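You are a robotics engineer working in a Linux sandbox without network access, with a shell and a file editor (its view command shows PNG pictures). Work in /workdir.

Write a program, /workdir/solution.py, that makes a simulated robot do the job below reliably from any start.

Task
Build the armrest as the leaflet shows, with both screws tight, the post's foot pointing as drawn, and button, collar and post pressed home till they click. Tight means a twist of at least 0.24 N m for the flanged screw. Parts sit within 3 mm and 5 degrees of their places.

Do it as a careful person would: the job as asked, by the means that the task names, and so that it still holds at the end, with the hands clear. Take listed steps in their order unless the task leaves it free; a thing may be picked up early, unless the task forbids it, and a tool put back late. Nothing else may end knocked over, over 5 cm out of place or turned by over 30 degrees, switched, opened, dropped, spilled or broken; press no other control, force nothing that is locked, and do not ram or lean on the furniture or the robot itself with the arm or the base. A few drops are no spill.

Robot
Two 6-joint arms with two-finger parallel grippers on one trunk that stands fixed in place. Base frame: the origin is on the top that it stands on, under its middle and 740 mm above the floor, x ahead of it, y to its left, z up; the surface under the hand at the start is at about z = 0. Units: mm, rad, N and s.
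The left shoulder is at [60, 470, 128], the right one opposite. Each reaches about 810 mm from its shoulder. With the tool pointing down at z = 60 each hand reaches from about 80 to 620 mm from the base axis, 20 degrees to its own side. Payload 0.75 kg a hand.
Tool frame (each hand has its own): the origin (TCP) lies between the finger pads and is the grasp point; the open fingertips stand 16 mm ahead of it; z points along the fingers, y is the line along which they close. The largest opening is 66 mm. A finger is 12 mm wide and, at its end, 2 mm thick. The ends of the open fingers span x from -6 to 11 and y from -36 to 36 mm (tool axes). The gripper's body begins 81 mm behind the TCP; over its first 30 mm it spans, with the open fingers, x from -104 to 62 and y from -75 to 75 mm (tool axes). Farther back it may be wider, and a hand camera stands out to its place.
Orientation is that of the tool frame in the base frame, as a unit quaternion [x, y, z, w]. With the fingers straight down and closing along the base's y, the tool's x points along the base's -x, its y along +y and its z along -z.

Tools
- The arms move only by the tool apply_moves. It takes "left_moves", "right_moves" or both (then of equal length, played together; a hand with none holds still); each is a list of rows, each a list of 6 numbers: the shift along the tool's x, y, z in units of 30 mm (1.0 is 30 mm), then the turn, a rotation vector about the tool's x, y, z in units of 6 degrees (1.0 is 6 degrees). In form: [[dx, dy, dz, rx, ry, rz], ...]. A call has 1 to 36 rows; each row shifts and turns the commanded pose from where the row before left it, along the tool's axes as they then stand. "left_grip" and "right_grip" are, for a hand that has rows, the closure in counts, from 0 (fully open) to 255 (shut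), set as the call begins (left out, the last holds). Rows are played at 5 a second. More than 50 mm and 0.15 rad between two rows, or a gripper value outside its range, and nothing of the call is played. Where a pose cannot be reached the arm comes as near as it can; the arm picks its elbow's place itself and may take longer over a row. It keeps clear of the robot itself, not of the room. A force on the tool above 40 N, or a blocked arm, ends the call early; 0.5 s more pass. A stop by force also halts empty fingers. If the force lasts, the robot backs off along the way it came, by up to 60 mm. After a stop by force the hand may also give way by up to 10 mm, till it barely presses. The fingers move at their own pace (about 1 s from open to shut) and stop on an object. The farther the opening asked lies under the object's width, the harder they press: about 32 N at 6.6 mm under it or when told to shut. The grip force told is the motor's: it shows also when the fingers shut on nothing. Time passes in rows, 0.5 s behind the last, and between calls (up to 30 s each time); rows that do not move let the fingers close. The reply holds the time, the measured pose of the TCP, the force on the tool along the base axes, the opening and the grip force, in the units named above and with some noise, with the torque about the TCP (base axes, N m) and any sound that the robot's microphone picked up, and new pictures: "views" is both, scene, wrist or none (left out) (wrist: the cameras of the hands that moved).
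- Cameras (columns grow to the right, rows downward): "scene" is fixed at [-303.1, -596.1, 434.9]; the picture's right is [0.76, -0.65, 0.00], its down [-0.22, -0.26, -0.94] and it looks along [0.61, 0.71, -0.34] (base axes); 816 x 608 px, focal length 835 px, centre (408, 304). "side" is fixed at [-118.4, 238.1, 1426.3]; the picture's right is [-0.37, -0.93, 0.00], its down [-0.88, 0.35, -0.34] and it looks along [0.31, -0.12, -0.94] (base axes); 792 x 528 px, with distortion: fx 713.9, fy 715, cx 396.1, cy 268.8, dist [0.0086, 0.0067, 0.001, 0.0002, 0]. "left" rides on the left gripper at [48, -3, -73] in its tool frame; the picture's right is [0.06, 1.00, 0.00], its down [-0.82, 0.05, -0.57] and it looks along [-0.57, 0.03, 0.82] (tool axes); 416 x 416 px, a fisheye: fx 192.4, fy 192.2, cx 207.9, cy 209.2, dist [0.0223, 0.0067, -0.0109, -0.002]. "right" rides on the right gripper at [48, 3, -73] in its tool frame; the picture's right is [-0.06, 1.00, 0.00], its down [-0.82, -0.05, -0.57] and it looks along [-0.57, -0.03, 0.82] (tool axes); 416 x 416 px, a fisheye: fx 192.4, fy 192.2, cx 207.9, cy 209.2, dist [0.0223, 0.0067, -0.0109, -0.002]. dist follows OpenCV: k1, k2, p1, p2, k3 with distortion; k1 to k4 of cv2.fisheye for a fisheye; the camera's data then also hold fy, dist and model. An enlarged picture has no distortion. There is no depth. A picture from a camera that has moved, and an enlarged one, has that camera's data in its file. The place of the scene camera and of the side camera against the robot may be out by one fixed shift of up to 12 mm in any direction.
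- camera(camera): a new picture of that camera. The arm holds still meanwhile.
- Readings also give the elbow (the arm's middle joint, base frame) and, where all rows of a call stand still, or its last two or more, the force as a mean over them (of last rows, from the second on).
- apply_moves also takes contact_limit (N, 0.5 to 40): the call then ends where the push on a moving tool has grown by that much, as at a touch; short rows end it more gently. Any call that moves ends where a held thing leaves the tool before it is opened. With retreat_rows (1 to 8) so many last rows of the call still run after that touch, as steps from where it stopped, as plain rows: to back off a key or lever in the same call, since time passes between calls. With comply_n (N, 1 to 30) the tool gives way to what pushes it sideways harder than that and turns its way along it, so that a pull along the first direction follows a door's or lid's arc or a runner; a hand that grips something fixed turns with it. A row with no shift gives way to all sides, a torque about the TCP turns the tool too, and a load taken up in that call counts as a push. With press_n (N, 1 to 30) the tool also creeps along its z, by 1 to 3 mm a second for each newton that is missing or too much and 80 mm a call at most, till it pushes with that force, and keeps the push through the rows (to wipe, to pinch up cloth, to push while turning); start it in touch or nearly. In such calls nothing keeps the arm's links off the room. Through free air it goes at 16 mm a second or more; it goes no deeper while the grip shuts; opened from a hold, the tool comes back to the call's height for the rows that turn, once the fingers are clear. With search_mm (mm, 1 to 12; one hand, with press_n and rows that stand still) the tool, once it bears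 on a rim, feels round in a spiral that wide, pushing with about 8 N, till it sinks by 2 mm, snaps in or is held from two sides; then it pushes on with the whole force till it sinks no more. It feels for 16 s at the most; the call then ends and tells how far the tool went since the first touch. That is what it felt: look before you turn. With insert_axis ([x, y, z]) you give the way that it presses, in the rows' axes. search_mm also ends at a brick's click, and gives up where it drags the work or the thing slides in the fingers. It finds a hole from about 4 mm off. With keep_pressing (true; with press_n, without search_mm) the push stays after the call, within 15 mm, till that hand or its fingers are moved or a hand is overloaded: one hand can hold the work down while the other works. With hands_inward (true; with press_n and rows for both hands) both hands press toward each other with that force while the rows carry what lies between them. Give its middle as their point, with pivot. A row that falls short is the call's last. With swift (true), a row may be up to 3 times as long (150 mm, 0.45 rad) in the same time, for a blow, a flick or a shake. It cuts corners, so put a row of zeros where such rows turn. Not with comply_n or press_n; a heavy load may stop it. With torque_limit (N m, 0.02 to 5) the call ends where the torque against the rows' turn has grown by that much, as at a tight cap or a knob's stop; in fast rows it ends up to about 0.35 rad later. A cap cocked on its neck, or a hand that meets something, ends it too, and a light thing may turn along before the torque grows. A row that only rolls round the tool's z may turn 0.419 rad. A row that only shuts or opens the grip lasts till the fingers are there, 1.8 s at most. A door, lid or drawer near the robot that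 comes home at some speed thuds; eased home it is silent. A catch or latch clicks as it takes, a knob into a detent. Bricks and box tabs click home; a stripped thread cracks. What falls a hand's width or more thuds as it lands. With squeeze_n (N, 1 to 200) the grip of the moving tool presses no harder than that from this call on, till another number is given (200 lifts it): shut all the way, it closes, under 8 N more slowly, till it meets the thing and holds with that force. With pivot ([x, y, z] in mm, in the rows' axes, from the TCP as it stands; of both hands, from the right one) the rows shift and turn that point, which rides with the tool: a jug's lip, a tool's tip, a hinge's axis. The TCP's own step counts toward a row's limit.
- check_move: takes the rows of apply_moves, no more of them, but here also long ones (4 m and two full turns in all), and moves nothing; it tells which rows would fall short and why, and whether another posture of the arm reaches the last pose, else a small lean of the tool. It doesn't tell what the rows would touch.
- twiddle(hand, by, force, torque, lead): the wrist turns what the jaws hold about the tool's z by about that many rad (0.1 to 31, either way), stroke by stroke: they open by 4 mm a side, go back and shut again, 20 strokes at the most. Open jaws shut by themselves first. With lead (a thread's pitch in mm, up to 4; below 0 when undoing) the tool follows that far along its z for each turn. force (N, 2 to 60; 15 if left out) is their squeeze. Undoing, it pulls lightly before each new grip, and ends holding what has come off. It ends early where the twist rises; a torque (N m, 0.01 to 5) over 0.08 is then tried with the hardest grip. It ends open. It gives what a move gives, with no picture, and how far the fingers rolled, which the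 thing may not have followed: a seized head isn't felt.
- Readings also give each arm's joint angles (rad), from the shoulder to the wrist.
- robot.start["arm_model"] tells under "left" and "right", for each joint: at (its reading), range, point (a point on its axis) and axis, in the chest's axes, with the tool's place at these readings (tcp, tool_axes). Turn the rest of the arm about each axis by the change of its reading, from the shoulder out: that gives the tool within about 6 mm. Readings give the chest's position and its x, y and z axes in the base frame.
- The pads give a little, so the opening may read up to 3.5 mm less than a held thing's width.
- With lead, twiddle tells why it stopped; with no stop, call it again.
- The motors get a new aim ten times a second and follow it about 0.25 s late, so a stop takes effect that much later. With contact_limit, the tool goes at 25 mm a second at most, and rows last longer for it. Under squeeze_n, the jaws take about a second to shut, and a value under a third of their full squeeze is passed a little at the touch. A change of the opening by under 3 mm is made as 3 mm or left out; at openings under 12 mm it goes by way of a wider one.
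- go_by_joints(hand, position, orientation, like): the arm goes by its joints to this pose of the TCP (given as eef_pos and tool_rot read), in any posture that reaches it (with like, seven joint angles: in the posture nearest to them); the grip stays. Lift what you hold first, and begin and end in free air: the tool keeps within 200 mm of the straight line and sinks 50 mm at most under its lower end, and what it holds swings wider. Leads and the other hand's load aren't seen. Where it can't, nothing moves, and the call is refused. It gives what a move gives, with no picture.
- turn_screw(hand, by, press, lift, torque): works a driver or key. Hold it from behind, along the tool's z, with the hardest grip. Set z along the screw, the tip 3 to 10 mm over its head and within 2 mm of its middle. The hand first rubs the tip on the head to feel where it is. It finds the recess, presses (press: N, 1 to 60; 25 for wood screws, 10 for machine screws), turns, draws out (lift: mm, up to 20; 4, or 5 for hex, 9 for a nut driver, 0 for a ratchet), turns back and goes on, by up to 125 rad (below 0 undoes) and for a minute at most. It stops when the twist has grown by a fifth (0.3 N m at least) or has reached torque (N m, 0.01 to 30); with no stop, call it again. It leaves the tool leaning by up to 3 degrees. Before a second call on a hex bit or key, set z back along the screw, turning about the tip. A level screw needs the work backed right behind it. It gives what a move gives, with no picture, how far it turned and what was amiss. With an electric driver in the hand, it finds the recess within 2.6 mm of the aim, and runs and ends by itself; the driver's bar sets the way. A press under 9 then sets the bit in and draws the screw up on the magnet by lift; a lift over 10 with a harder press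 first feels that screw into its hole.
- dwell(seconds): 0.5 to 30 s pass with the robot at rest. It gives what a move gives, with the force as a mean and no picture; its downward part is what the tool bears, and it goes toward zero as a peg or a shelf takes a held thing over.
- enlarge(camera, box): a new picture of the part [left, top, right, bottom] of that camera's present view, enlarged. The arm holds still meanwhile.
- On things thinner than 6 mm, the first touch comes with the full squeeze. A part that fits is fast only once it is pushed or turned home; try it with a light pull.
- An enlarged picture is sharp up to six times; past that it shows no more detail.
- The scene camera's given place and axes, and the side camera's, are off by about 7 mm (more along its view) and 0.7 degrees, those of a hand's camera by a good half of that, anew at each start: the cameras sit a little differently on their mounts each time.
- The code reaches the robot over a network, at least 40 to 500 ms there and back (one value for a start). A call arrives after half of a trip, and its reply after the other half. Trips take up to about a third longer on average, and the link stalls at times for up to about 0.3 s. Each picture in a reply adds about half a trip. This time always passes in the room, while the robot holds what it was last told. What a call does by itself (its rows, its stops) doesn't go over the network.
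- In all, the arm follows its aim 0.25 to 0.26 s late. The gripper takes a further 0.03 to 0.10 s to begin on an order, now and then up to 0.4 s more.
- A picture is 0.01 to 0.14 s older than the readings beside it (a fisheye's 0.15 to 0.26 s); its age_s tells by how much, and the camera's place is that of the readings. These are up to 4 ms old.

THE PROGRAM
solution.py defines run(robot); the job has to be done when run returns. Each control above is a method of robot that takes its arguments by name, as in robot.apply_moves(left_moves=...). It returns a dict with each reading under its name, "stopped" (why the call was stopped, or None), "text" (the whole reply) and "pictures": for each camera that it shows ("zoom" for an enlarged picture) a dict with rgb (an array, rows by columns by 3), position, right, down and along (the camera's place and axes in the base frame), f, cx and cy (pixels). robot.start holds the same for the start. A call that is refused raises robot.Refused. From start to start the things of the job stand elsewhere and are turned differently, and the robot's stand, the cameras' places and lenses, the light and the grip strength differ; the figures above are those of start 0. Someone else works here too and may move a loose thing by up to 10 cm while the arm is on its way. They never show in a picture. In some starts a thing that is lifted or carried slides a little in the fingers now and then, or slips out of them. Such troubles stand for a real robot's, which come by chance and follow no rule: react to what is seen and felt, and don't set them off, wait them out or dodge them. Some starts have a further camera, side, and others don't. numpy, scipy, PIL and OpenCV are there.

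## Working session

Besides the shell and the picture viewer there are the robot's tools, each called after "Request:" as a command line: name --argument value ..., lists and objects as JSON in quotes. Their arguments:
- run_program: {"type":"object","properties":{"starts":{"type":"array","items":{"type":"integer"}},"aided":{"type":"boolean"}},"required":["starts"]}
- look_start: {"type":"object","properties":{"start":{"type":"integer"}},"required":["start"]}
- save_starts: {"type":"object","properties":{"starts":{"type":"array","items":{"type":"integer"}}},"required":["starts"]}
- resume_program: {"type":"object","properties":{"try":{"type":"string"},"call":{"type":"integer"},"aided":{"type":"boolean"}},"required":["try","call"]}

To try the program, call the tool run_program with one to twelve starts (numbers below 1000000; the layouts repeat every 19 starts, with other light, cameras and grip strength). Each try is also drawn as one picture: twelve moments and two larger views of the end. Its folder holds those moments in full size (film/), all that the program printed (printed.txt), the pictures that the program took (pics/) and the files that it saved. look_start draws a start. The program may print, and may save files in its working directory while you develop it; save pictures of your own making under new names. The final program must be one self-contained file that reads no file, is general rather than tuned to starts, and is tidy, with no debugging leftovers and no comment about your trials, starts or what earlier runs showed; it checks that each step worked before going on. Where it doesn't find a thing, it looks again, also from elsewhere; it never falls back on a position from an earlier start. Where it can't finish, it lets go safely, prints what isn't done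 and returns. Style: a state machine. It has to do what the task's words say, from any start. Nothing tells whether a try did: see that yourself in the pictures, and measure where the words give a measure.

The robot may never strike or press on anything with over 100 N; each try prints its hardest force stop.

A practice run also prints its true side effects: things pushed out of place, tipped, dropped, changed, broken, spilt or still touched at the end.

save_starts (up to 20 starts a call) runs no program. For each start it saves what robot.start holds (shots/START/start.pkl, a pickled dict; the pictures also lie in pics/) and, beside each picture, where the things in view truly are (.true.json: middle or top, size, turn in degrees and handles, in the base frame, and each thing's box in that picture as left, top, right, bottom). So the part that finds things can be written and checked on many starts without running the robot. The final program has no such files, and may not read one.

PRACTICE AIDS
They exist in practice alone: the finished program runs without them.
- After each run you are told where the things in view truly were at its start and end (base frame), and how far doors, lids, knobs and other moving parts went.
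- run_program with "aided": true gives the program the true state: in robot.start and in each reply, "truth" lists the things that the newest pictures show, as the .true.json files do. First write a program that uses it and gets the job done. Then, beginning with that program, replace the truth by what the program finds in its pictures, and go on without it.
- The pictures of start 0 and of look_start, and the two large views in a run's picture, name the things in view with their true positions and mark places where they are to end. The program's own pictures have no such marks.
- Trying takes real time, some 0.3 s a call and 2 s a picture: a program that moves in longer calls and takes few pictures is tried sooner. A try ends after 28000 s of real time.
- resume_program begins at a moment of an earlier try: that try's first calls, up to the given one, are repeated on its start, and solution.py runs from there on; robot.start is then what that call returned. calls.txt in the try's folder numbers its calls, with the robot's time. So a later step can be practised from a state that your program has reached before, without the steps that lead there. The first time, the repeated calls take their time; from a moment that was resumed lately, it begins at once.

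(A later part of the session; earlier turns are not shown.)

```bash
cd /workdir && cat dev/m_parts.py dev/m_plan.py
```

```text
from m_shapes import *


# ---------------------------------------------------------------------------
# The parts: how each can be held, and how it can rest on the bench
# ---------------------------------------------------------------------------
class Grasp:
    """The tool's pose in a part's frame, with the width that the fingers close on.

    The fingertips stand `aside` of the point. With a `ledge`, they sink by that much more, till they rest on the part."""

    def __init__(self, point, axes, width, bite, cost, aside=0.0, ledge=0.0):
        self.point, self.width, self.cost, self.ledge = vec(*point), width, cost, ledge
        self.tool = pose(self.point - axes @ (TIP - (aside, 0, bite)), axes)

    def least_cost(self, place):
        """What speaks against this grasp of a part in this place: chiefly how far the tool leans."""
        return self.cost + (math.degrees(math.acos(np.clip(-place[2, :3] @ self.tool[:3, 2], -1, 1))) / 25) ** 2


def pinches(point, width, bite, tilts, across=(EY, -EY), toward=-EZ, cost=0.0, asides=(0,)):
    """Grasps whose fingertips pass a point by `bite`, coming along `toward` or tilted from it."""
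    return [Grasp(point, frame(about(y, tilt) @ toward, y), width, bite, cost, aside)
            for y in across for tilt in tilts for aside in asides]


class Kind:
    """What is known of a sort of thing.

    `marks` are points inside it, by the colour that it has there. `rests` are the ways in which it lies still,
    the usual one first, and `topples` those from which it falls into one of them. A large thing is looked
    for at the heights `levels`, and may lean by about `lean` degrees. `pushes` hold the fingertips just over
    its top, and `in_hand` is its shape with the edges stressed that matter while it is held. A `ragged`
    outline does not tell how far off the thing is. `gleams` are points of bright steel on its top, and a
    `key` is the small shape by which alone its ends differ; turned by `flip` it looks much the same from afar.
    It has its `weight` in newtons, and the shoulder lifts it up to the load `reach`."""

    def __init__(self, name, shape, marks=None, grasps=(), rests=(), turns=1, reversible=False, topples=(), levels=(),
                 lean=1.5, pushes=(), in_hand=None, ragged=False, gleams=None, key=None, flip=None, weight=0.0, reach=0.93):
        self.name, self.shape, self.marks, self.grasps, self.round = name, shape, marks, grasps, turns > 2
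        self.levels, self.lean, self.pushes, self.in_hand = levels, lean, pushes, in_hand or shape
        self.ragged, self.gleams, self.key, self.flip, self.weight, self.reach = ragged, gleams, key, flip, weight, reach
        rims = [(x + r * c, y + r * s, z) for x, y, z0, z1, r0, r1, _ in shape.limbs
                for z, r in np.linspace((z0, r0), (z1, r1), 2 + int((z1 - z0) / 9)) for c, s in ((1, 0), (0, 1), (-1, 0), (0, -1))]
        points = np.r_[shape.rows[:, :3], np.reshape(rims, (-1, 3)), np.zeros((int(not len(shape.rows)), 3))]
        self.points = points[::len(points) // 120 + 1]
        self.middle = (points.min(0) + points.max(0)) / 2
        self.radius = np.linalg.norm(points - self.middle, axis=1).max()
        self.twins = [pose(R=about(EZ, 360 * k / turns)) for k in range(turns)]
        if reversible:
            self.twins += [pose(2 * self.middle[2] * EZ, about(EX, 180)) @ twin for twin in self.twins]
        self.rests, self.topples = ([pose(vec(*-(R @ self.middle)[:2], -(points @ R[2]).min()), R) for R in turned]
                                    for turned in (rests, topples))

    def alike(self, T):
        """All poses that look the same as this one."""
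        return [T @ twin for twin in self.twins]

    def nearest(self, T, wanted):
        """The pose that looks the same as T and is turned least from the wanted one."""
        best = max(self.alike(T), key=lambda option: np.sum(option[:3, :3] * wanted[:3, :3]))
        if self.round:
            best[:3, :3] = turn_onto(wanted[:3, 2], best[:3, 2]) @ wanted[:3, :3]
        return best

    def resting(self, T):
        """The pose near T in which the thing lies flat on a known level, or T if it seems propped."""
        ups = [(rest @ twin)[2, :3] for rest in self.rests for twin in self.twins]
        if self.round:
            ups = [about(EZ, heading(T[2]) - heading(up)) @ up for up in ups]
        up = T[:3, :3] @ max(ups, key=lambda up: up @ T[2, :3])
        middle = apply(T, self.middle)
        flat = pose(middle, turn_onto(up, EZ)) @ pose(-middle) @ T
        drop = min((level - apply(flat, self.points)[:, 2].min() for level in LEVELS), key=abs)
        return shifted(flat, drop * EZ) if abs(drop) < 5 and angle(up, EZ) < (12 if self.radius < 20 else 5.5) else T


class Thing:
    def __init__(self, kind, T=None, fixed=False):
        self.kind, self.T = kind, T
        self.fixed = fixed          # whether it is furniture, or part of the armrest by now
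        self.last = None            # where it was before it got lost

    @property
    def middle(self):
        return apply(self.T, self.kind.middle)

    def balls(self):
        return np.c_[apply(self.T, self.kind.points), np.zeros(len(self.kind.points))]

    def lose(self):
        if self.T is not None:
            self.last, self.T = self.middle, None


def tipped(*degrees, axis=EX):
    return [about(axis, d) for d in degrees]


def lattice(xs, ys, zs):
    return np.stack(np.meshgrid(xs, ys, zs, indexing="ij"), -1).reshape(-1, 3).astype(float)


def hoop(radius, zs, count=6):
    return np.array([about(EZ, 360 * k / count) @ (radius, 0, z) for k in range(count) for z in zs])


STEEP = (0, 10, -10, 20, -20, 30, -30, 40, -40, 48, -48, 60, -60)
ALL_ROUND = STEEP + (75, -75, 90, -90, 105, -105, 120, -120, 135, -135, 150, -150, 180)

PLATE = Kind(
    "plate", strap_shape(2.0, 4, 102, 24), {"pale": lattice((-98, -69, -41, -14, 14, 41, 69, 98), (-18, 18), 2)},
    pinches((0, 0, 2), 48, 4.5, STEEP[:7], (EY,)) + pinches((0, 0, 2), 48, 3, STEEP[:7], (EY,), cost=2)
    + pinches((0, 0, 2), 48, 0.6, (0,), (EY,), cost=4),
    tipped(0), 2, reversible=True, levels=(22, 0, 12, PAD_TOP, STUD_TOP))
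SLEEVE = Kind(
    "sleeve", sleeve_shape(),
    {"dark": np.r_[lattice((-94, -70, -40, 40, 70, 94), (-15, 15), 5), lattice((-19, 19), (-9, 9), (50, 92))]},
    pinches((0, 0, 70), 31.2, 4, STEEP) + pinches((0, 0, 70), 51.2, 4, STEEP[5:], (EX, -EX), cost=3),
    tipped(0, 96, -96), levels=(0, 12, 22, 42, STUD_TOP), key=boss_shape())
SCREW = Kind(
    "screw", screw_shape(), {"grey": np.r_[hoop(8, [12.5]), lattice(0, 0, (2, 7, 15))]},
    pinches((0, 0, 12.6), 20, 3.6, STEEP, (EY,)) + pinches((0, 0, 5), 5.7, 2.5, (130, -135, 150, -150, 165, -165, 180), (EY,))
    + pinches((0, 0, 12.6), 20, 3.2, STEEP[:5], (EY,), cost=4, asides=(3, -3)) + [Grasp((0, 0, 14.5), DOWN, 10.8, 0, 25, ledge=1.5)],
    tipped(0, 58, 180), 24, topples=tipped(85), gleams=hoop(8.5, [13], 20))
SPRING = Kind(
    "spring", spring_shape(), {"coiled": hoop(3.8, (2, 9, 17, 24), 4)},
    pinches((0, 0, 18), 11, 2.5, ALL_ROUND[:17], (EY,)) + pinches((0, 0, 18), 11, 0.5, STEEP[7:], (EY,), cost=1)
    + pinches((0, 0, 20), 11, 2.5, STEEP[:3], (EY,), cost=4, asides=(2.5, -2.5)),
    tipped(0, 90), 24, reversible=True, ragged=True, gleams=np.r_[hoop(5.2, [25.5], 20), hoop(4.2, [25.5], 20)])
BUTTON = Kind(
    "button", button_shape(), {"orange": hoop(11, (3, 19))},
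    pinches((0, 0, 12), 27, 4, ALL_ROUND, (EY,)), tipped(0, 180, 90), 24, pushes=pinches((0, 0, 26), 6, 0, STEEP[:7], (EY,)))
COLLAR = Kind(
    "collar", collar_shape(), {"grey": np.r_[lattice((-26, 26), (-15, 0, 15), (3, 15)), lattice((-9, 9), (-16, 16), (3, 15))]},
    pinches((0, 0, 9), 38.4, 4, ALL_ROUND, (EY,)) + pinches((0, 0, 9), 58.4, 4, ALL_ROUND, (EX,), cost=2)
    + pinches((0, 0, 15), 38.4, 2, STEEP[:9], (EY,), cost=6) + pinches((0, 0, 15), 58.4, 2, STEEP[:9], (EX,), cost=8),
    tipped(0, 180, 90) + tipped(90, axis=EY), 2, lean=3, pushes=pinches((0, 0, 21), 30, 0, STEEP[:7], (EY,)))
POST = Kind(
    "post", post_shape(), {"black": np.r_[lattice((-10, 10), 0, np.linspace(10, 144, 7)), lattice((-12, 12), (25, 50, 76), 152.5)]},
    [grasp for height, tilts, cost in ((122, (-17, -8, -28), 0), (111, (-17, -28), 1.5), (95, (0, 17, -17), 1),
                                       (70, (0, 17, -17), 3), (45, (0, 17, -17, 30, -30), 6))
     for s in (1, -1) for grasp in pinches((0, 0, height), 20, 8, tilts, (s * EY,), -s * EX, cost)],
    tipped(88.5, -88.5, axis=EY) + tipped(95, 180), levels=(0, 14, 40), lean=6, weight=4.0, reach=0.87,
    pushes=pinches((0, 0, 159), 24, 0, STEEP[:9], (EX, -EX)))
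DRIVING = [grasp for height, bite, cost in ((170, 9, 0), (170, 5, 1), (155, 7, 1.5))
           for grasp in pinches((0, 0, height), 33.2, bite, (-20,), (EY,), -EX, cost)]
DRIVER = Kind(
    "screwdriver", driver_shape(),
    {"yellow": lattice(0, (-7, 7), (108, 116, 190, 196)), "black": lattice(0, (-9, 9), (135, 155, 175)), "grey": lattice(0, 0, (30, 60, 85))},
    DRIVING + [grasp for height, width in ((188, 34), (160, 33), (135, 29), (110, 27))
               for grasp in pinches((0, 0, height), width, 5, (0, 30, -30), (EY,), -EX, 2)],
    tipped(-88.5, axis=EY), 24, levels=(0, 14, 40), in_hand=driver_shape(0.3, 0.6, 1, 4), flip=pose(304 * EZ, about(EX, 180)))
LEAFLET = Kind(
    "leaflet", leaflet_shape(),
    {"white": np.r_[lattice(2, np.linspace(-203, 203, 9), 5), lattice(20, (-203, 203), 40)],
     "bench": np.r_[lattice(-9, np.linspace(-203, 203, 9), 0), lattice((0, 15), (-222, 222), 0)]}, rests=tipped(0))
PAD = Kind("pad", studs_shape())
STAND = Kind("stand", stand_shape())
from m_hand import *
from m_parts import *


# ---------------------------------------------------------------------------
# Planning: clearance, routes, and stances for taking and leaving parts
# ---------------------------------------------------------------------------
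class Room:
    """The solids that one arm has to keep clear of."""

    def __init__(self, placed, balls=()):
        solids = []
        for shape, T in placed:
            solids += [(apply(T, middle), T[:3, :3], half, False) for middle, half in shape.boxes]
            solids += [(apply(T, (x, y, (z0 + z1) / 2)), T[:3, :3], vec(r, r, (z1 - z0) / 2), True) for x, y, r, z0, z1 in shape.drums]
        solids += [(ball[:3], np.eye(3), np.full(3, ball[3]), True) for ball in balls]
        self.middles, self.axes, self.halves, self.drums = (np.array(column) for column in zip(*solids))

    def distances(self, points, chosen):
        local = np.abs((points[None] - self.middles[chosen, None]) @ self.axes[chosen])
        drums = self.drums[chosen]
        local[drums, :, 0] = np.hypot(local[drums, :, 0], local[drums, :, 1])
        local[drums, :, 1] = 0
        out = local - self.halves[chosen, None]
        return np.linalg.norm(np.maximum(out, 0), axis=2) + np.minimum(out.max(2), 0)

    def clearance(self, balls, far=60.0):
        """The least distance of any of the balls from any solid, up to `far`."""
        middle = balls[:, :3].mean(0)
        extent = (np.linalg.norm(balls[:, :3] - middle, axis=1) + balls[:, 3]).max()
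        near = np.flatnonzero(self.distances(middle[None], slice(None))[:, 0] < extent + far)
        return min(far, (self.distances(balls[:, :3], near) - balls[:, 3]).min()) if len(near) else far


def placed_balls(T, balls):
    return np.c_[apply(T, balls[:, :3]), balls[:, 3]]


def arm_balls(hand, q):
    """Balls along the upper arm and the forearm."""
    q = q + hand.calibration.bend(q)
    elbow, wrist = hand.chain.links(q)[:2]
    shoulder = hand.chain.shoulder
    corner = shoulder + 300 * (rot_z(q[0]) @ rot_y(q[1]))[:, 2]
    centres = np.r_[np.linspace(shoulder, corner, 6), np.linspace(elbow, wrist, 7)]
    return np.c_[centres + hand.calibration.x[9:12], (28, 28, 28, 35, 45, 56, 55, 40, 28, 28, 28, 28, 28)]


def limb_balls(hand):
    """Balls round an arm and its gripper as they stand now."""
    return np.r_[arm_balls(hand, hand.q), placed_balls(hand.T, hand_balls(66)[-21:])] + (0, 0, 0, 15)


class Stance:
    """One hand at one grasp of a part in one place: joints there, backed off, and lifted."""
    BACK = 42.0

    def __init__(self, hand, grasp, place, joints, opening, cost):
        self.hand, self.grasp, self.place, self.opening, self.cost = hand, grasp, place, opening, cost
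        self.q, self.backed, self.lifted = joints
        self.T = place @ grasp.tool


class Planner:
    POSTURE = vec(0, 0.3, 1.3, 0, 1.5, 0)

    def __init__(self, cell, hand, thing=None):
        """Plans for this hand, with the thing it is about to move left out of the room."""
        self.cell, self.hand, self.thing = cell, hand, thing
        placed = [(t.kind.shape, t.T) for t in cell.things if t.T is not None and t is not thing and t is not hand.held]
        self.solids = placed + [(cell.jig_shape, cell.jig), (cell.wall_shape, cell.jig)]
        self.room = Room(self.solids)

    def joints(self, T, near=None):
        """Joint angles for a pose in the usual posture, well off the arm's limits."""
        hand = self.hand
        reach = T[:3, 3] - hand.chain.hand * T[:3, 2] - hand.chain.shoulder
        if np.linalg.norm(reach) > 640 or math.hypot(*reach[:2]) < 120 or math.hypot(*(T[:3, 3] - hand.chain.shoulder)[:2]) < 170:
            return None
        q = hand.joints_for(T, self.POSTURE if near is None else near, 0.12)
        if q is None or q[4] < 0.3 or abs(q[3]) > 2.3 or self.stretch(q) > 599:
            return None
        return q

    def stretch(self, q):
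        return np.linalg.norm(self.hand.chain.links(q + self.hand.calibration.bend(q))[1] - self.hand.chain.shoulder)

    def stance(self, grasp, place, lift=30.0, plays=(7, 5, 3.5)):
        """The stance for this grasp and place if the hand has room for it, else None."""
        T = place @ grasp.tool
        if T[2, 2] > (0.1 if T[2, 3] > 50 else -0.5) or abs(T[2, 1]) > 0.52:
            return None
        joints = []
        for goal in (T, T @ pose(-Stance.BACK * EZ), shifted(T, lift * EZ)):
            joints.append(self.joints(goal, joints[0] if joints else None))
            if joints[-1] is None or np.abs(joints[-1] - joints[0]).max() > 1.0:
                return None
        spare = self.thing.kind.reach - max(self.hand.calibration.loads(q)[1, 0] for q in joints[::2])
        if spare < 0 or self.room.clearance(arm_balls(self.hand, joints[0])) < 5:
            return None
        for play in (2.0,) if grasp.ledge else plays:
            opening = min(Hand.OPEN, round(grasp.width + 2 * play))
            low, room = self.elbow_room(T, opening, place)
            if min(low, room) > 0:
                stretch = max(self.stretch(q) for q in joints)
                cost = (grasp.least_cost(place) + (max(0, stretch - 560) / 25) ** 2 + 6 * max(0, 1 - spare / 0.08)
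                        + (plays[0] - play) / 2 + 1.5 * max(0, 1 - room / 8) + 2 * max(0, 1.5 - low)
                        + max(0, abs(joints[0][5]) - 2.2) + 2 * max(0, 0.7 - joints[0][4]) + self.hand.mishaps[grasp])
                return Stance(self.hand, grasp, place, joints, opening, cost)
        return None

    def elbow_room(self, T, opening, place):
        """What the gripper has to spare on its way into a grasp: over the bench, and from the things round about."""
        balls = hand_balls(opening)
        margins = np.interp(balls[:, 2], (-80, -20, 16), (7, 3, 1))
        low = (apply(T, balls[:, :3])[:, 2] - balls[:, 3] - 2 * (margins - 1)).min()
        if low < -2:
            return low, 0
        balls = np.c_[balls[:, :3], balls[:, 3] + margins]
        swept = np.vstack([placed_balls(T @ pose(-back * EZ), balls) for back in (0, 12, 28)])
        room = self.room.clearance(swept, 10)
        return low, room if room < -2 or Room([(self.thing.kind.shape, place)]).clearance(swept, 10) > 0 else -2

    def cheapest(self, offers, places, **options):
        """The best stance at any of the places, or None. `offers` tells what each grasp costs elsewhere."""
        pairs = [(extra + grasp.least_cost(place), grasp, place) for grasp, extra in offers.items() for place in places]
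        best = None
        for least, grasp, place in sorted(pairs, key=lambda pair: pair[0]):
            if best and least > best.cost - 0.05:
                break
            stance = self.stance(grasp, place, **options)
            if stance:
                stance.cost += offers[grasp]
                best = stance if not best or stance.cost < best.cost else best
        return best

    def stances(self, places, **options):
        """The cheapest stance for each grasp that has one."""
        found = {grasp: self.cheapest({grasp: 0}, places, **options) for grasp in self.thing.kind.grasps}
        return {grasp: stance for grasp, stance in found.items() if stance}

    def vantage(self, point, far, turn, slant=14):
        """Joint angles from which the camera sees a point `slant` off the tool's axis, the hand turned by about `turn`."""
        hand = self.hand
        outward = about(EZ, heading(point - hand.chain.shoulder))
        for lean, swing in sorted(((a, b) for a in (0, 15, 30, 45, -15) for b in (0, 30, -30, 70, -70)), key=lambda o: math.hypot(2 * o[0], o[1])):
            R = outward @ about(EY, -lean) @ about(EZ, turn + swing) @ DOWN
            T = pose(point - R @ (hand.mount[:3, 3] + far * about(EY, -slant) @ EZ), R)
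            q = self.joints(T)
            if q is not None and self.margin(q, hand.balls(Hand.OPEN), self.room) > 18:
                return q
        return None

    # -- routes ------------------------------------------------------------
    def margin(self, q, balls, room):
        """Clearance of the hand, its load and the arm; the bench counts half."""
        moved = placed_balls(self.hand.calibration.forward(q), balls)
        return min(room.clearance(moved, 35), room.clearance(arm_balls(self.hand, q), 35) + 10, (moved[:, 2] - moved[:, 3]).min() / 2)

    def raised(self, q, height):
        """The same pose higher up, drawn in toward the shoulder where the reach asks for it."""
        T = self.hand.calibration.forward(q)
        inward = unit((self.hand.chain.shoulder - T[:3, 3]) * (1, 1, 0))
        for pull in (0, 0.25, 0.5, 0.8):
            found = self.joints(shifted(T, height * (EZ + pull * inward)), q)
            if found is not None and np.abs(found - q).max() < 1.2:
                return found
        return None

    def route(self, goal, opening):
        """Joint angles along a roomy way to the goal, or None."""
        hand, start = self.hand, self.hand.q
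        balls = hand.balls(opening)
        room = Room(self.solids, limb_balls(self.cell.other(hand)))
        least = min(8, self.margin(start, balls, room) - 1.5, self.margin(goal, balls, room) - 1.5)
        legs = {}

        def leg(a, b):
            key = a.tobytes() + b.tobytes()
            if key not in legs:
                length = max(apart(hand.chain.forward(a), hand.chain.forward(b))[0], 200 * np.abs(b - a).max())
                path = np.linspace(a, b, int(length / 14) + 2)[1:]
                cost = length
                for q in path:
                    margin = self.margin(q, balls, room)
                    cost += length / len(path) * 12 * max(0, 1 - margin / 32) ** 2 if margin > least else math.inf
                    if cost == math.inf:
                        break
                legs[key] = (cost, list(path))
            return legs[key]

        def ends(q):
            return [[]] + [[up] for up in (self.raised(q, height) for height in (45, 100, 170)) if up is not None]

        firsts, lasts, best = ends(start), ends(goal), (math.inf, None)
        detours = [[]] + [[self.POSTURE * (0, 1, 1, 1, 1, 0) + (start + goal) / 2 * (1, 0, 0, 0, 0, 1) - (0, back, 0, 0, -back, 0)]
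                          for back in (0.1, 0.35, 0.6)]
        for detour in detours:
            for first in firsts:
                for last in lasts:
                    points = [start] + first + detour + last + [goal]
                    cost, path = 25.0 * len(points), []
                        if cost < best[0]:
                            cost, path = cost + leg(a, b)[0], path + leg(a, b)[1]
                    best = min(best, (cost, path), key=lambda option: option[0])
            if best[1] is not None:
                break
        return best[1]
```

```bash
cd /workdir && cat dev/aid.py && cat tmp/lg.sh tmp/tr.sh && ls -d runs/* 2>/dev/null | tail -15; ls
```

```text
from m_job import *
import pickle, os, sys, copy, time, traceback
from util import overlay, tile
np.set_printoptions(linewidth=200,suppress=True,precision=1)
DEG=vec(1,1,1,57.3,57.3,57.3)
NAMES={'backing plate':PLATE,'arm sleeve':SLEEVE,'button spring':SPRING,'flanged screw':SCREW,'height button':BUTTON,'guide collar':COLLAR,'arm post':POST,'cross screwdriver':DRIVER,'arm pad':PAD}
KINDS={k.name:k for k in (PAD,PLATE,SLEEVE,SCREW,SPRING,BUTTON,COLLAR,POST,DRIVER,LEAFLET,STAND)}
class Rec:
    """dev wrapper: counts calls, remembers truth"""
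    def __init__(s,robot,n=0):
        s.r=robot; s.Refused=robot.Refused; s.start=robot.start; s.n=n; s.time=robot.start.get('time_s',0); s.last=robot.start; s.truth=robot.start.get('truth',[]); s.out=open('log.txt','w',buffering=1); s.trace=open('trace.txt','w',buffering=1); s.fits=open('fits.pkl','wb')
    def __getattr__(s,name):
        def f(**k):
            if time.time()-T0>REAL_LIMIT: raise RuntimeError('real time is up')
            r=getattr(s.r,name)(**k); s.n+=1
            for cam,p in r.get('pictures',{}).items(): p['file']='%03d_%s'%(s.n,cam)
            if 'time_s' in r: s.time=r['time_s']; s.last=r
            if r.get('truth') and r.get('pictures'): s.truth=(r['truth']+s.truth)[:60]
            if r.get('stopped') or 'heard' in r:
                print(f'  [{s.n} {name}]',r.get('stopped'),r.get('heard'),file=s.out)
            return r
        return f
def fmt(x):
    if isinstance(x,(float,np.floating)): return '%.2f'%x
    if isinstance(x,np.ndarray): return '['+' '.join('%.1f'%v if np.abs(x).max()>2 else '%.2f'%v for v in x)+']'
    return str(x)
_send,_view=Hand.send,View.__init__
def traced(h,aims,opening=None,free=True,**o):
    a0,q0=h.aim.copy(),h.q.copy(); m=lambda x:' '.join('%4.0f'%(1e3*v) for v in x)
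    try: return _send(h,aims,opening,free,**o)
    finally:
        r=h.cell.robot; pt=h.hold[:3,3] if h.held else TIP
        if hasattr(r,'trace'): print('%d %s %2d %-10s da %s |dq %s |a-q %s |ld %s |'%(r.n,h.side[0],len(aims),sys._getframe(2).f_code.co_name[:10],m(h.aim-a0),m(h.q-q0),m(h.aim-h.q),m(h.band(h.q)[0])),fmt(apply(h.T,pt)),fmt(h.force),'%.2f'%h.torque[2],h.opening,file=r.trace)
def viewed(v,picture):
    _view(v,picture); v.file=picture.get('file')
Hand.send,View.__init__=traced,viewed
class DevJob(Job):
    shots=0; shift0=None; until=None
    def true_of(s,kind,p):
        ts=[t for t in s.robot.truth if NAMES.get(t['name']) is kind]
        if s.shift0 is None:
            pad=[t for t in s.robot.start.get('truth',[]) if t['name']=='arm pad']
            if not pad or s.jig is None: return ''
            s.shift0=s.jig@pose(-vec(*pad[0]['centre'])*(1,1,0))
        if not ts: return ''
        if kind is SCREW: ts=[t for t in ts if np.linalg.norm(apply(s.shift0,t['centre'])-p)<40] or ts
        t=ts[0]; e=p-apply(s.shift0,t['centre'])
        return 'ERR %s yaw %d tilt %d z %s'%(fmt(e),t['yaw'],t['tilt'],t['foot_top_z'][0])
    def note(s,tag,hand=None,*a):
        try: s.note1(tag,hand,*a)
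        except Exception: traceback.print_exc(file=s.robot.out)
        if tag=='state':
            s.checkpoint(a[0])
            if a[0]==s.until: s.state=State.DONE
    def note1(s,tag,hand,*a):
        head=f'{s.robot.n} {s.robot.time:.0f}s {tag} {hand.side[0] if hand else ""}'; out=s.robot.out
        if a and isinstance(a[-1],Fit):
            thing,f=a; s.shots+=1; was=s.where(thing); p=apply(f.T,thing.kind.middle)
            print(head,thing.kind.name,'sh %.2f n %d sc %.2f'%(f.share,f.count,f.score),'moved',fmt(np.r_[p-apply(was,thing.kind.middle),gap(f.T,was)[3:]*57.3]) if was is not None else '','p',fmt(p),'tilt %.0f'%angle(f.T[:3,2],EZ),s.true_of(thing.kind,p),f'#{s.shots}',file=out)
            if hand:
                V=sorted(hand.views,key=lambda v:v.f)
                items=[(thing.kind.shape,f.T)]+[(sh,T) for sh,T,g in s.screens(thing)]
                tile([overlay(v,items) for v in V],len(V),f'n{s.shots:03d}_{tag}.jpg')
        elif tag=='examine':
            s.shots+=1; best=a[3]
            print(head,fmt(a[0]),fmt(a[1]),' '.join('%s%d:%.2f'%(x[0][:3],x[1],x[2]) for x in a[2]),*[s.true_of(k,apply(T,k.middle)) for k,T in best],f'#{s.shots}',file=out)
            tile([overlay(v,[(k.shape,T) for k,T in best]) for v in hand.views],2,f'n{s.shots:03d}_{tag}.jpg')
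        else: print(head,*[fmt(x) for x in a],file=out)
    def match(s,hand,thing,start,prior,*a,**k):
        fit=super().match(hand,thing,start,prior,*a,**k)
        pack=lambda v:(v.file,v.T,np.packbits(v.valid))
        s.true_of(thing.kind,start[:3,3])
        pickle.dump(dict(n=s.robot.n,by=sys._getframe(1).f_code.co_name,kind=thing.kind.name,start=start,prior=prior,a=a,k=k,views=[pack(v) for v in hand.views],T=hand.T,mount=hand.mount,
            things=[(t.kind.name,s.where(t)) for t in s.things if t is not thing and t.T is not None],jig=s.jig,fit=(fit.T,fit.share,fit.count),shift0=s.shift0,
            truth=[t for t in s.robot.truth if NAMES.get(t['name']) is thing.kind][:2]),s.robot.fits); s.robot.fits.flush()
        return fit
    def run(s):
        try: super().run()
        except Exception:
            traceback.print_exc(file=s.robot.out); print('CRASH',traceback.format_exc().strip().split('\n')[-1][:200])
    def recover(s):
        print(s.robot.n,'TROUBLE',s.state.name,traceback.format_exc().strip().split('\n')[-1],[l.split(' in ')[-1] for l in traceback.format_exc().split('\n') if ' in ' in l and 'File' in l],file=s.robot.out)
        super().recover()
    def checkpoint(s,tag=''):
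        r=s.robot; s.robot=None; views=[h.views for h in s.hands]
        for h in s.hands: h.views=[]
        pickle.dump(s,open(f'ck_{r.n}.pkl','wb')); s.robot=r
        for h,v in zip(s.hands,views): h.views=v
        print('checkpoint',r.n,tag,'real %.0f cpu %.0f'%(time.time()-T0,time.process_time()),file=r.out)
T0=time.time()
REAL_LIMIT=2500
def restore(robot,path):
    c=pickle.load(open(path,'rb')); c.robot=Rec(robot,int(path.split('_')[-1][:-4]))
    c.jig_shape,c.wall_shape,c.jig_spots=jig_shape(),wall_shape(),jig_spots_shape(); c.until=None
    for t in c.things: t.kind=KINDS[t.kind.name]
    c.__dict__.setdefault('home',None); c.__dict__.setdefault('clock',0); c.__dict__.setdefault('deadline',2800)
    for h in c.hands:
        if h.source and h.held: h.source.grasp=min(h.held.kind.grasps,key=lambda g:np.abs(g.tool-h.source.grasp.tool).sum())
    return c
def driver_pose(t): return pose((*t['centre'][:2],15.5),about(EZ,t['yaw']))@pose((100.5,0,0),about(EY,-90))
#!/bin/bash
# lg.sh RUN FROM TO : log lines of calls FROM..TO
awk -v a=$2 -v b=$3 '{n=$1; gsub(/\[/,"",n)} n+0>=a && n+0<=b' /workdir/runs/$1/log.txt | grep -v " stroke " | sed -e 's/the commanded pose is now the measured one//; s/(the readings are from after the stop)//; s/ sc 0.00//; s/m_hand.//' | cut -c1-${4:-175}
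#!/bin/bash
awk -v a=$2 -v b=$3 '$1>=a && $1<=b' /workdir/runs/$1/trace.txt | awk -F'|' -v full=$4 '{ if(full) print substr($1,1,20),$2,$3,$5; else print substr($1,1,20),$5}' | tr -s ' '
runs/051_start35
runs/051_start36
runs/051_start37
runs/053_start23
runs/053_start27
runs/053_start31
runs/053_start33
runs/053_start36
runs/053_start37
runs/053_start38
runs/053_start39
runs/053_start40
runs/053_start41
runs/053_start43
runs/053_start44
build.py
dev
pics
runs
shots
solution.py
start0
tmp
tools_montage.py
```

```bash
cd /workdir && cp -r dev tmp/dev_053 && for s in 27 31 36 33 40 41 43 44 39; do echo "== $s"; grep -E "^[0-9]+ [0-9]+s (turn|turns) " runs/053_start$s/log.txt | awk '{ if ($3=="turns") {printf "\nTURNS %s %s %s: ", $5,$6,$7} else { t=$(NF-1); gsub(/\]/,"",t); if ($5<last) printf " | "; last=$5; printf "%s(%d) ", t, $NF } }' | cut -c1-700; echo; done
```

```text
== 27

TURNS 55 -50 4.66: 0.26(32) 0.52(31) 0.48(30) 
TURNS 55 -50 4.53:  | 0.27(30) 0.17(30) 0.28(30) 0.61(29) 0.36(28) 0.36(25) 0.41(24)  | 0.12(24) 0.18(24) 0.19(24) 0.21(24) 0.20(24) 0.09(24) 0.41(24)  | 0.13(24) 0.21(24) 0.27(24) 0.13(24) 0.19(24) 0.20(24) 0.20(24)  | 0.22(24) 0.25(24) 0.27(24) 0.24(24) 0.20(24) 0.22(24) 0.20(24)  | 0.20(23) 0.23(23) 0.31(23) 0.24(23) 0.20(24) 0.29(24) 0.23(24) 
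TURNS 55 -50 3.43:  | 0.17(26) 0.75(27) 

== 31

TURNS 55 -50 4.52: 0.11(32) 0.10(32) 0.06(32) 0.19(32) 0.58(32) 0.62(30) 
TURNS 55 -50 3.39:  | 0.72(29) 

== 36

TURNS 55 -50 4.03: 0.12(32) 0.09(32) 0.06(32) 0.17(32) 0.72(32) 
TURNS 65 -40 4.32:  | 0.05(32) 0.07(32) 0.10(32) -0.02(32) 0.08(32) 0.64(32) 0.44(31)  | 0.19(31) 0.50(30) 0.58(29) 

== 33

TURNS 55 -50 4.36: 0.13(31) 0.18(31) 0.17(31) 1.15(31) 
TURNS 65 -40 5.28:  | 0.06(32) 0.19(32) 0.42(31) 0.61(30) 0.44(30) 0.36(29) 0.33(26)  | 0.16(26) 0.55(25) 0.90(26) 

== 40

TURNS 55 -50 4.12: 0.12(32) 0.71(32) 
TURNS 55 -50 2.42:  | 0.19(32) 0.16(32) 0.13(32) 0.16(32) 0.75(32) 

== 41

TURNS 55 -50 3.39: 0.10(31) 0.14(31) 0.15(31) 0.07(31) 0.09(31) 0.13(31) 0.06(31)  | 0.17(31) 0.14(31) 0.16(31) 0.23(31) 0.37(31) 0.68(31) 
TURNS 55 -50 4.35:  | 0.15(31) 0.19(31) 0.20(31) 0.06(31) 0.11(31) 0.15(31) 0.09(31)  | 0.37(32) 0.42(30) 0.36(30) 0.10(27) 0.29(24) 0.46(24) 0.78(24) 

== 43

TURNS 55 -50 4.54: 0.52(32) 0.56(32) 
TURNS 55 -50 2.24:  | 0.16(31) 0.17(31) 0.10(31) 0.18(31) 0.17(30) 0.43(30) 0.32(29)  | 0.07(29) 0.14(29) 0.09(29) 0.11(29) 0.16(29) 0.31(27) 0.36(24)  | 0.10(24) 0.15(24) 0.09(24) 0.01(24) 0.14(24) 0.11(24) 0.14(24)  | 0.22(24) 0.52(24) 0.75(25) 

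== 44

== 39

TURNS 55 -50 3.51: 0.14(32) 0.35(32) 0.49(30) 0.41(29) 0.33(27) 0.39(24) 0.60(23)  | 0.13(23) 0.14(23) 0.13(23) 0.15(23) 0.06(23) 0.17(23) 0.17(23)  | 0.17(24) 0.17(24) 0.13(24) 0.13(24) 0.10(24) 0.13(23) 0.16(23)  | 0.15(23) 0.12(23) 0.08(23) 0.08(23) 0.10(23) 0.16(23) 0.19(23)  | 0.17(23) 0.17(23) 0.09(23) 0.15(23) 0.06(23) 0.15(23) 0.19(23)  | 0.06(23) 0.13(23) 0.10(23) 0.16(23) 0.09(23) 0.15(23) 0.63(23)  | 0.12(23) 0.12(23) 0.15(23) 0.09(23) 0.08(23) 0.09(23) 0.15(23)  | 0.16(23) 0.13(23) 0.12(23) 0.08(23) 0.08(23) 0.13(23) 0.14(23)  | 0.12(23) 0.16(23) 0.12(23) 0.13(23) 0.06(23) 0.10(23) 0.13(23)  | 0.14(23) 0.13(23) 0.12(23) 0.13(23) 0.08(23) 0.14(23) 0.15(23)  | 0.16(23) 0.17(23) 0.0
TURNS 55 -50 3.13:  | 0.49(28) 0.80(29) 
TURNS 55 -50 5.69:  | 0.06(29) 0.00(29) 0.14(29) 0.10(29) 0.10(29) 0.16(29) 0.09(29)  | 0.11(29) 0.09(29) 0.12(29) 0.11(29) 0.07(29) 0.06(29) 0.06(29)  | 0.10(28) 0.06(28) 0.06(28) 0.12(28) 0.08(28) 0.08(28) 0.09(28)  | 0.10(28) 0.13(28) 0.13(28) 0.08(28) 0.15(28) 0.12(28) 0.03(28)  | 0.11(28) 0.06(28) 0.12(28) 0.07(28) 0.09(28) 0.10(28) 0.05(28)  | 0.06(28) 0.12(29) 0.12(29) 0.12(29) 0.06(29) 0.08(29) 0.09(29)  | 0.09(29) 0.09(29) 0.08(29) 0.08(29) 0.10(29) 0.08(29) 0.10(29)  | 0.14(28) 0.12(28) 0.06(28) 0.11(28) 0.12(28) 0.10(28) 0.05(28)  | 0.15(28) 0.08(28) 0.13(28) 0.11(28) 0.08(28) 0.12(28) 0.08(28)  | 0.05(28) 0.14(28) 0.12(28) 0.10(28) 0.07(28) 0.12(28) 0.07(28)  | 0.10(28) 0.09(28) 
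```

```bash
cd /workdir && grep -n "STUD_TOP\b.*=\|BOSS_TOP.*=\|^LEVELS\|^TIP" dev/m_shapes.py; grep -n "def screw_shape" -A14 dev/m_shapes.py; for s in 23 39; do echo == $s; grep -n -m3 "RUN_DOWN" runs/053_start$s/log.txt; grep " stroke " runs/053_start$s/log.txt | awk '{print}' | cut -c1-110 | sed -n '1,60p' | awk 'NR<=4 || (prev+6<$1) {print; c=3} {prev=$1}' ; done
```

```text
8:STUD, STUD_TOP, PAD_TOP = 85.0, 50.0, 38.0
12:LEVELS = (0.0, 11.8, RACK_TOP, 22.0, PAD_TOP, 42.0, STUD_TOP)
13:BOSS, BOSS_TOP, FLANGE_TOP, TOWER_TOP = 53.0, 24.0, 8.0, 100.0
30:        shape.drum(0, y, PAD_TOP, STUD_TOP - 1.5, 6.35, weight=0.5)
31:        shape.ring(0, y, STUD_TOP - 1.5, 6.35, lean=1)
32:        shape.ring(0, y, STUD_TOP, 4.3, out=-1, weight=0.5)
33:        shape.ring(0, y, STUD_TOP - 0.9, 3.0, out=-1, weight=2)
59:        shape.drum(0, side * STUD, PAD_TOP, STUD_TOP, 6, weight=0)
84:    shape.ring(BOSS, 0, BOSS_TOP - 1, 6.35, out=-1)
194:TIP = vec(3.4, 0, 16)       # the middle of the fingertips' ends in the tool's frame
104:def screw_shape():
105-    shape = Shape(0.8)
106-    shape.drum(0, 0, 0, 12, 2.85, weight=0.5)
107-    shape.ring(0, 0, 0.3, 2.7, up=-1, weight=0.5)
108-    shape.drum(0, 0, 12, 13, 10, weight=0)
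109-    shape.ring(0, 0, 12.5, 10, lean=0.2)
110-    shape.ring(0, 0, 12.3, 10, up=-1, weight=0.3)
111-    shape.drum(0, 0, 13, 16, 5.4, weight=0.3)
112-    shape.ring(0, 0, 13, 5.4, up=-1, weight=0.3)
113-    shape.ring(0, 0, 16, 5.4, lean=1, weight=0.3)
114-    return shape
115-
116-
117-def spring_shape():
118-    shape = Shape(0.8)
== 23
118:216 351s state  RUN_DOWN
119:checkpoint 216 RUN_DOWN real 508 cpu 68
243 391s stroke r 56.87 [3.7 0.5 2.4] [-0.8 -4.9 15.2] -0.03 6.20
245 396s stroke r 50.94 [2.0 -0.9 -6.4] [-0.2 -2.9 11.7] 0.01 0.00
247 401s stroke r 49.87 [2.8 0.7 -6.9] [1.8 0.7 18.3] 0.08 0.00
249 406s stroke r 49.57 [6.8 -1.3 -6.2] [4.3 -1.7 21.0] 0.09 0.00
271 468s stroke r 49.56 [2.1 1.4 -2.5] [-1.9 -3.6 12.3] 0.03 0.00
296 516s stroke l 56.82 [0.64 0.67 -0.34] [-1.4 3.3 13.1] -0.02 9.50
322 580s stroke l 54.44 [0.64 1.58 -0.12] [-2.3 6.4 12.3] 0.03 9.50
345 621s stroke l 53.46 [-0.63 0.03 -0.35] [-1.9 2.2 15.1] 0.04 9.50
377 691s stroke l 51.23 [2.0 1.6 -0.2] [-0.9 1.0 14.4] 0.04 9.50
395 719s stroke l 50.74 [1.40 0.69 -0.85] [-3.2 7.2 10.0] 0.04 9.50
== 39
163:354 450s state  RUN_DOWN
164:checkpoint 354 RUN_DOWN real 645 cpu 82
370 470s stroke r 55.42 [1.09 -0.81 -0.22] [-5.2 -7.0 6.7] 0.05 9.70
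372 476s stroke r 55.30 [0.28 -1.42 -0.77] [-0.5 -2.7 17.4] -0.01 9.70
374 482s stroke r 55.04 [0.54 -1.67 -0.95] [-2.7 -4.4 16.0] -0.01 9.50
376 487s stroke r 54.40 [1.26 -0.70 -0.97] [-5.3 -8.4 11.3] 0.00 9.70
404 539s stroke r 52.77 [-0.45 -1.15 -0.36] [-7.8 -8.4 11.9] 0.02 9.70
415 560s stroke r 52.72 [0.65 -0.06 -0.21] [3.0 2.6 16.8] 0.04 9.50
439 619s stroke r 50.12 [0.36 -0.88 -0.09] [-6.1 -8.1 9.8] 0.05 9.70
452 644s stroke r 49.53 [0.04 -1.02 -0.27] [-5.0 -6.7 7.3] 0.04 9.70
465 666s stroke r 49.28 [-0.11 -0.81 -0.67] [-1.9 -1.6 8.4] 0.10 9.50
488 704s stroke l 57.15 [0.77 0.23 -1.15] [-0.7 -0.7 12.3] 0.03 14.20
504 728s stroke l 51.57 [-3.5 3.3 -2.7] [-9.6 8.3 20.6] 0.10 12.90
529 767s stroke l 58.01 [0.37 0.31 -0.34] [-3.1 5.2 14.0] 0.04 9.50
```

```bash
cd /workdir && tmp/lg.sh 053_start23 228 245 150; tmp/tr.sh 053_start23 232 246 1 | cut -c1-170; echo; tmp/lg.sh 053_start39 470 492 150; tmp/tr.sh 053_start39 478 492 1 | cut -c1-170; grep " stroke " runs/053_start39/log.txt | sed -n '28,50p' | cut -c1-100
```

```text
237 381s refit r screw sh 0.43 n 65 moved [2.0 0.8 0.0 0.0 -0.0 -0.0] p [299.3 -100.4 52.5] tilt 0 ERR [-0.17 -0.51 -0.53] yaw 1 tilt 30 z 39.0 #47
232 r 1 lower dq 1 6 -2 1 6 -5 a-q 1 4 -3 3 -2 -1 [295.6 -104.7 58.0] [-2.0 -2.8 4.6] 0.01 18.5
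233 r 5 run_down dq -3 17 -10 1 -0 -852 a-q 4 7 7 2 -1 0 [300.2 -102.4 53.6] [0.3 -1.3 6.6] 0.04 19.5
234 r 1 run_down dq -0 5 0 2 2 -0 a-q 4 2 7 0 -4 1 [299.5 -103.0 51.5] [-1.3 -1.5 9.6] 0.01 32.0
235 r 23 move dq -3 -45 -37 7 73 849 a-q -2 -39 -15 3 -2 2 [296.5 -104.8 81.5] [-0.5 0.1 -4.6] 0.05 32.2
236 r 1 run_down dq -0 -0 -2 0 1 -0 a-q -1 -39 -13 3 -3 2 [296.7 -104.5 82.1] [-0.3 0.1 -4.4] 0.00 32.2
238 r 6 move dq -2 21 35 -0 -61 1 a-q 0 -2 8 -0 -15 1 [297.7 -104.4 62.9] [0.8 1.7 2.2] 0.00 18.2
239 r 1 settle dq -0 1 6 -0 -7 -0 a-q 0 1 1 -0 -9 -7 [297.3 -105.0 60.6] [1.3 1.0 3.1] 0.03 18.2
240 r 1 settle dq 1 -8 3 -1 -5 -5 a-q -1 -38 -2 0 -9 -3 [297.5 -104.3 63.3] [5.0 6.5 -0.2] 0.01 18.2
241 r 2 lower dq -3 13 3 -1 -4 -5 a-q 3 4 -4 2 -5 2 [298.5 -105.9 56.9] [0.1 0.6 2.7] -0.02 18.5
242 r 5 run_down dq -1 -2 0 0 -5 -847 a-q 3 27 -5 1 0 -1 [301.8 -104.2 58.0] [-0.2 -0.1 15.6] 0.02 18.0
243 r 2 run_down dq -2 -0 -4 -6 -1 1688 a-q 6 27 -1 7 1 11 [299.6 -104.3 59.2] [-0.8 -4.9 15.2] -0.03 6.2
244 r 5 run_down dq 1 15 2 2 5 -1688 a-q 5 10 -3 5 -4 -1 [302.1 -106.1 52.1] [-2.1 -4.3 5.6] -0.03 18.0
245 r 2 run_down dq -1 6 -3 1 -1 1682 a-q 6 4 0 4 -3 16 [298.0 -105.7 50.4] [-0.2 -2.9 11.7] 0.01 0.0
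246 r 5 run_down dq 2 -2 2 -1 -0 -1673 a-q 4 27 -1 5 -3 -10 [302.1 -105.4 51.0] [-1.9 -5.6 16.2] -0.04 18.0

475 687s refit r screw sh 0.91 n 55 moved [0.71 -0.06 -0.01 -0.00 -0.01 0.00] p [394.5 -47.9 46.4] tilt 0 ERR [-0.17 0.20 -0.61] yaw 105 tilt 0 z 39.0
481 694s jig l 0.89 826 [0.02 0.32 0.30 0.01 0.08 0.02]
481 694s refit l screw sh 0.93 n 150 moved [1.56 0.95 -0.00 -0.00 -0.00 0.00] p [394.0 121.7 52.7] tilt 0 ERR [-0.47 -0.21 -0.27] yaw 174 tilt 0 z 45.
478 l 1 look dq -1 1 -0 0 -6 3 a-q -5 -6 -10 -2 -3 0 [394.2 121.6 79.8] [-4.5 4.9 -0.3] 0.00 32.5
482 l 5 move dq 3 7 49 -0 -57 2 a-q 2 -6 7 -2 -9 4 [393.6 123.8 61.8] [0.9 -1.6 3.2] 0.02 18.4
483 l 1 settle dq 1 0 6 0 -4 0 a-q 3 -7 1 -3 -6 3 [393.2 124.7 60.0] [1.2 -3.0 2.4] 0.01 18.4
484 l 1 settle dq 0 -10 8 2 -13 -0 a-q 3 -42 -7 -5 3 4 [394.4 124.4 62.4] [4.8 -5.7 0.2] 0.02 18.4
485 l 2 lower dq -0 7 2 0 -3 -0 a-q 3 1 -9 -6 6 4 [394.1 124.8 58.2] [-2.1 1.8 3.5] 0.02 18.4
486 l 1 lower dq -0 2 -3 -0 3 0 a-q 3 1 -6 -5 3 4 [394.1 124.8 58.1] [-4.9 5.6 4.2] 0.00 18.4
487 l 5 run_down dq 5 1 0 -3 -2 -838 a-q -2 16 -6 -2 5 -9 [393.0 124.8 57.5] [-3.9 2.7 10.6] 0.00 18.4
488 l 2 run_down dq -1 4 -4 -2 4 1679 a-q -0 13 -2 -0 1 13 [397.4 123.9 56.9] [-0.7 -0.7 12.3] 0.03 14.2
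489 l 5 run_down dq 3 10 4 2 2 -1682 a-q -3 7 -6 -2 -1 -5 [392.1 126.9 50.9] [-5.7 6.3 5.5] -0.02 17.7
490 l 1 run_down dq 2 -0 -0 7 -0 0 a-q -6 7 -5 -9 -1 -5 [394.0 128.7 51.0] [1.2 0.6 3.2] 0.00 31.4
491 l 23 move dq -7 -26 -47 -7 61 839 a-q -3 -42 -11 -4 3 7 [394.7 124.5 77.1] [1.3 -1.5 -3.4] 0.04 31.7
492 l 1 run_down dq -0 -1 0 -0 -1 -0 a-q -3 -41 -11 -4 4 7 [394.7 124.3 77.6] [1.3 -1.4 -2.4] 0.03 31.7
531 772s stroke l 57.57 [-1.28 -1.26 -0.62] [-7.7 5.5 17.3] 0.06 9.50
533 778s stroke l 57.36 [-0.50 -0.67 -0.80] [-6.8 5.0 17.5] 0.02 9.70
535 784s stroke l 57.13 [-0.48 -0.58 -1.02] [-5.3 4.9 16.8] 0.01 9.70
537 789s stroke l 56.69 [-0.96 -0.81 -1.30] [-4.2 3.6 17.0] 0.04 9.50
```

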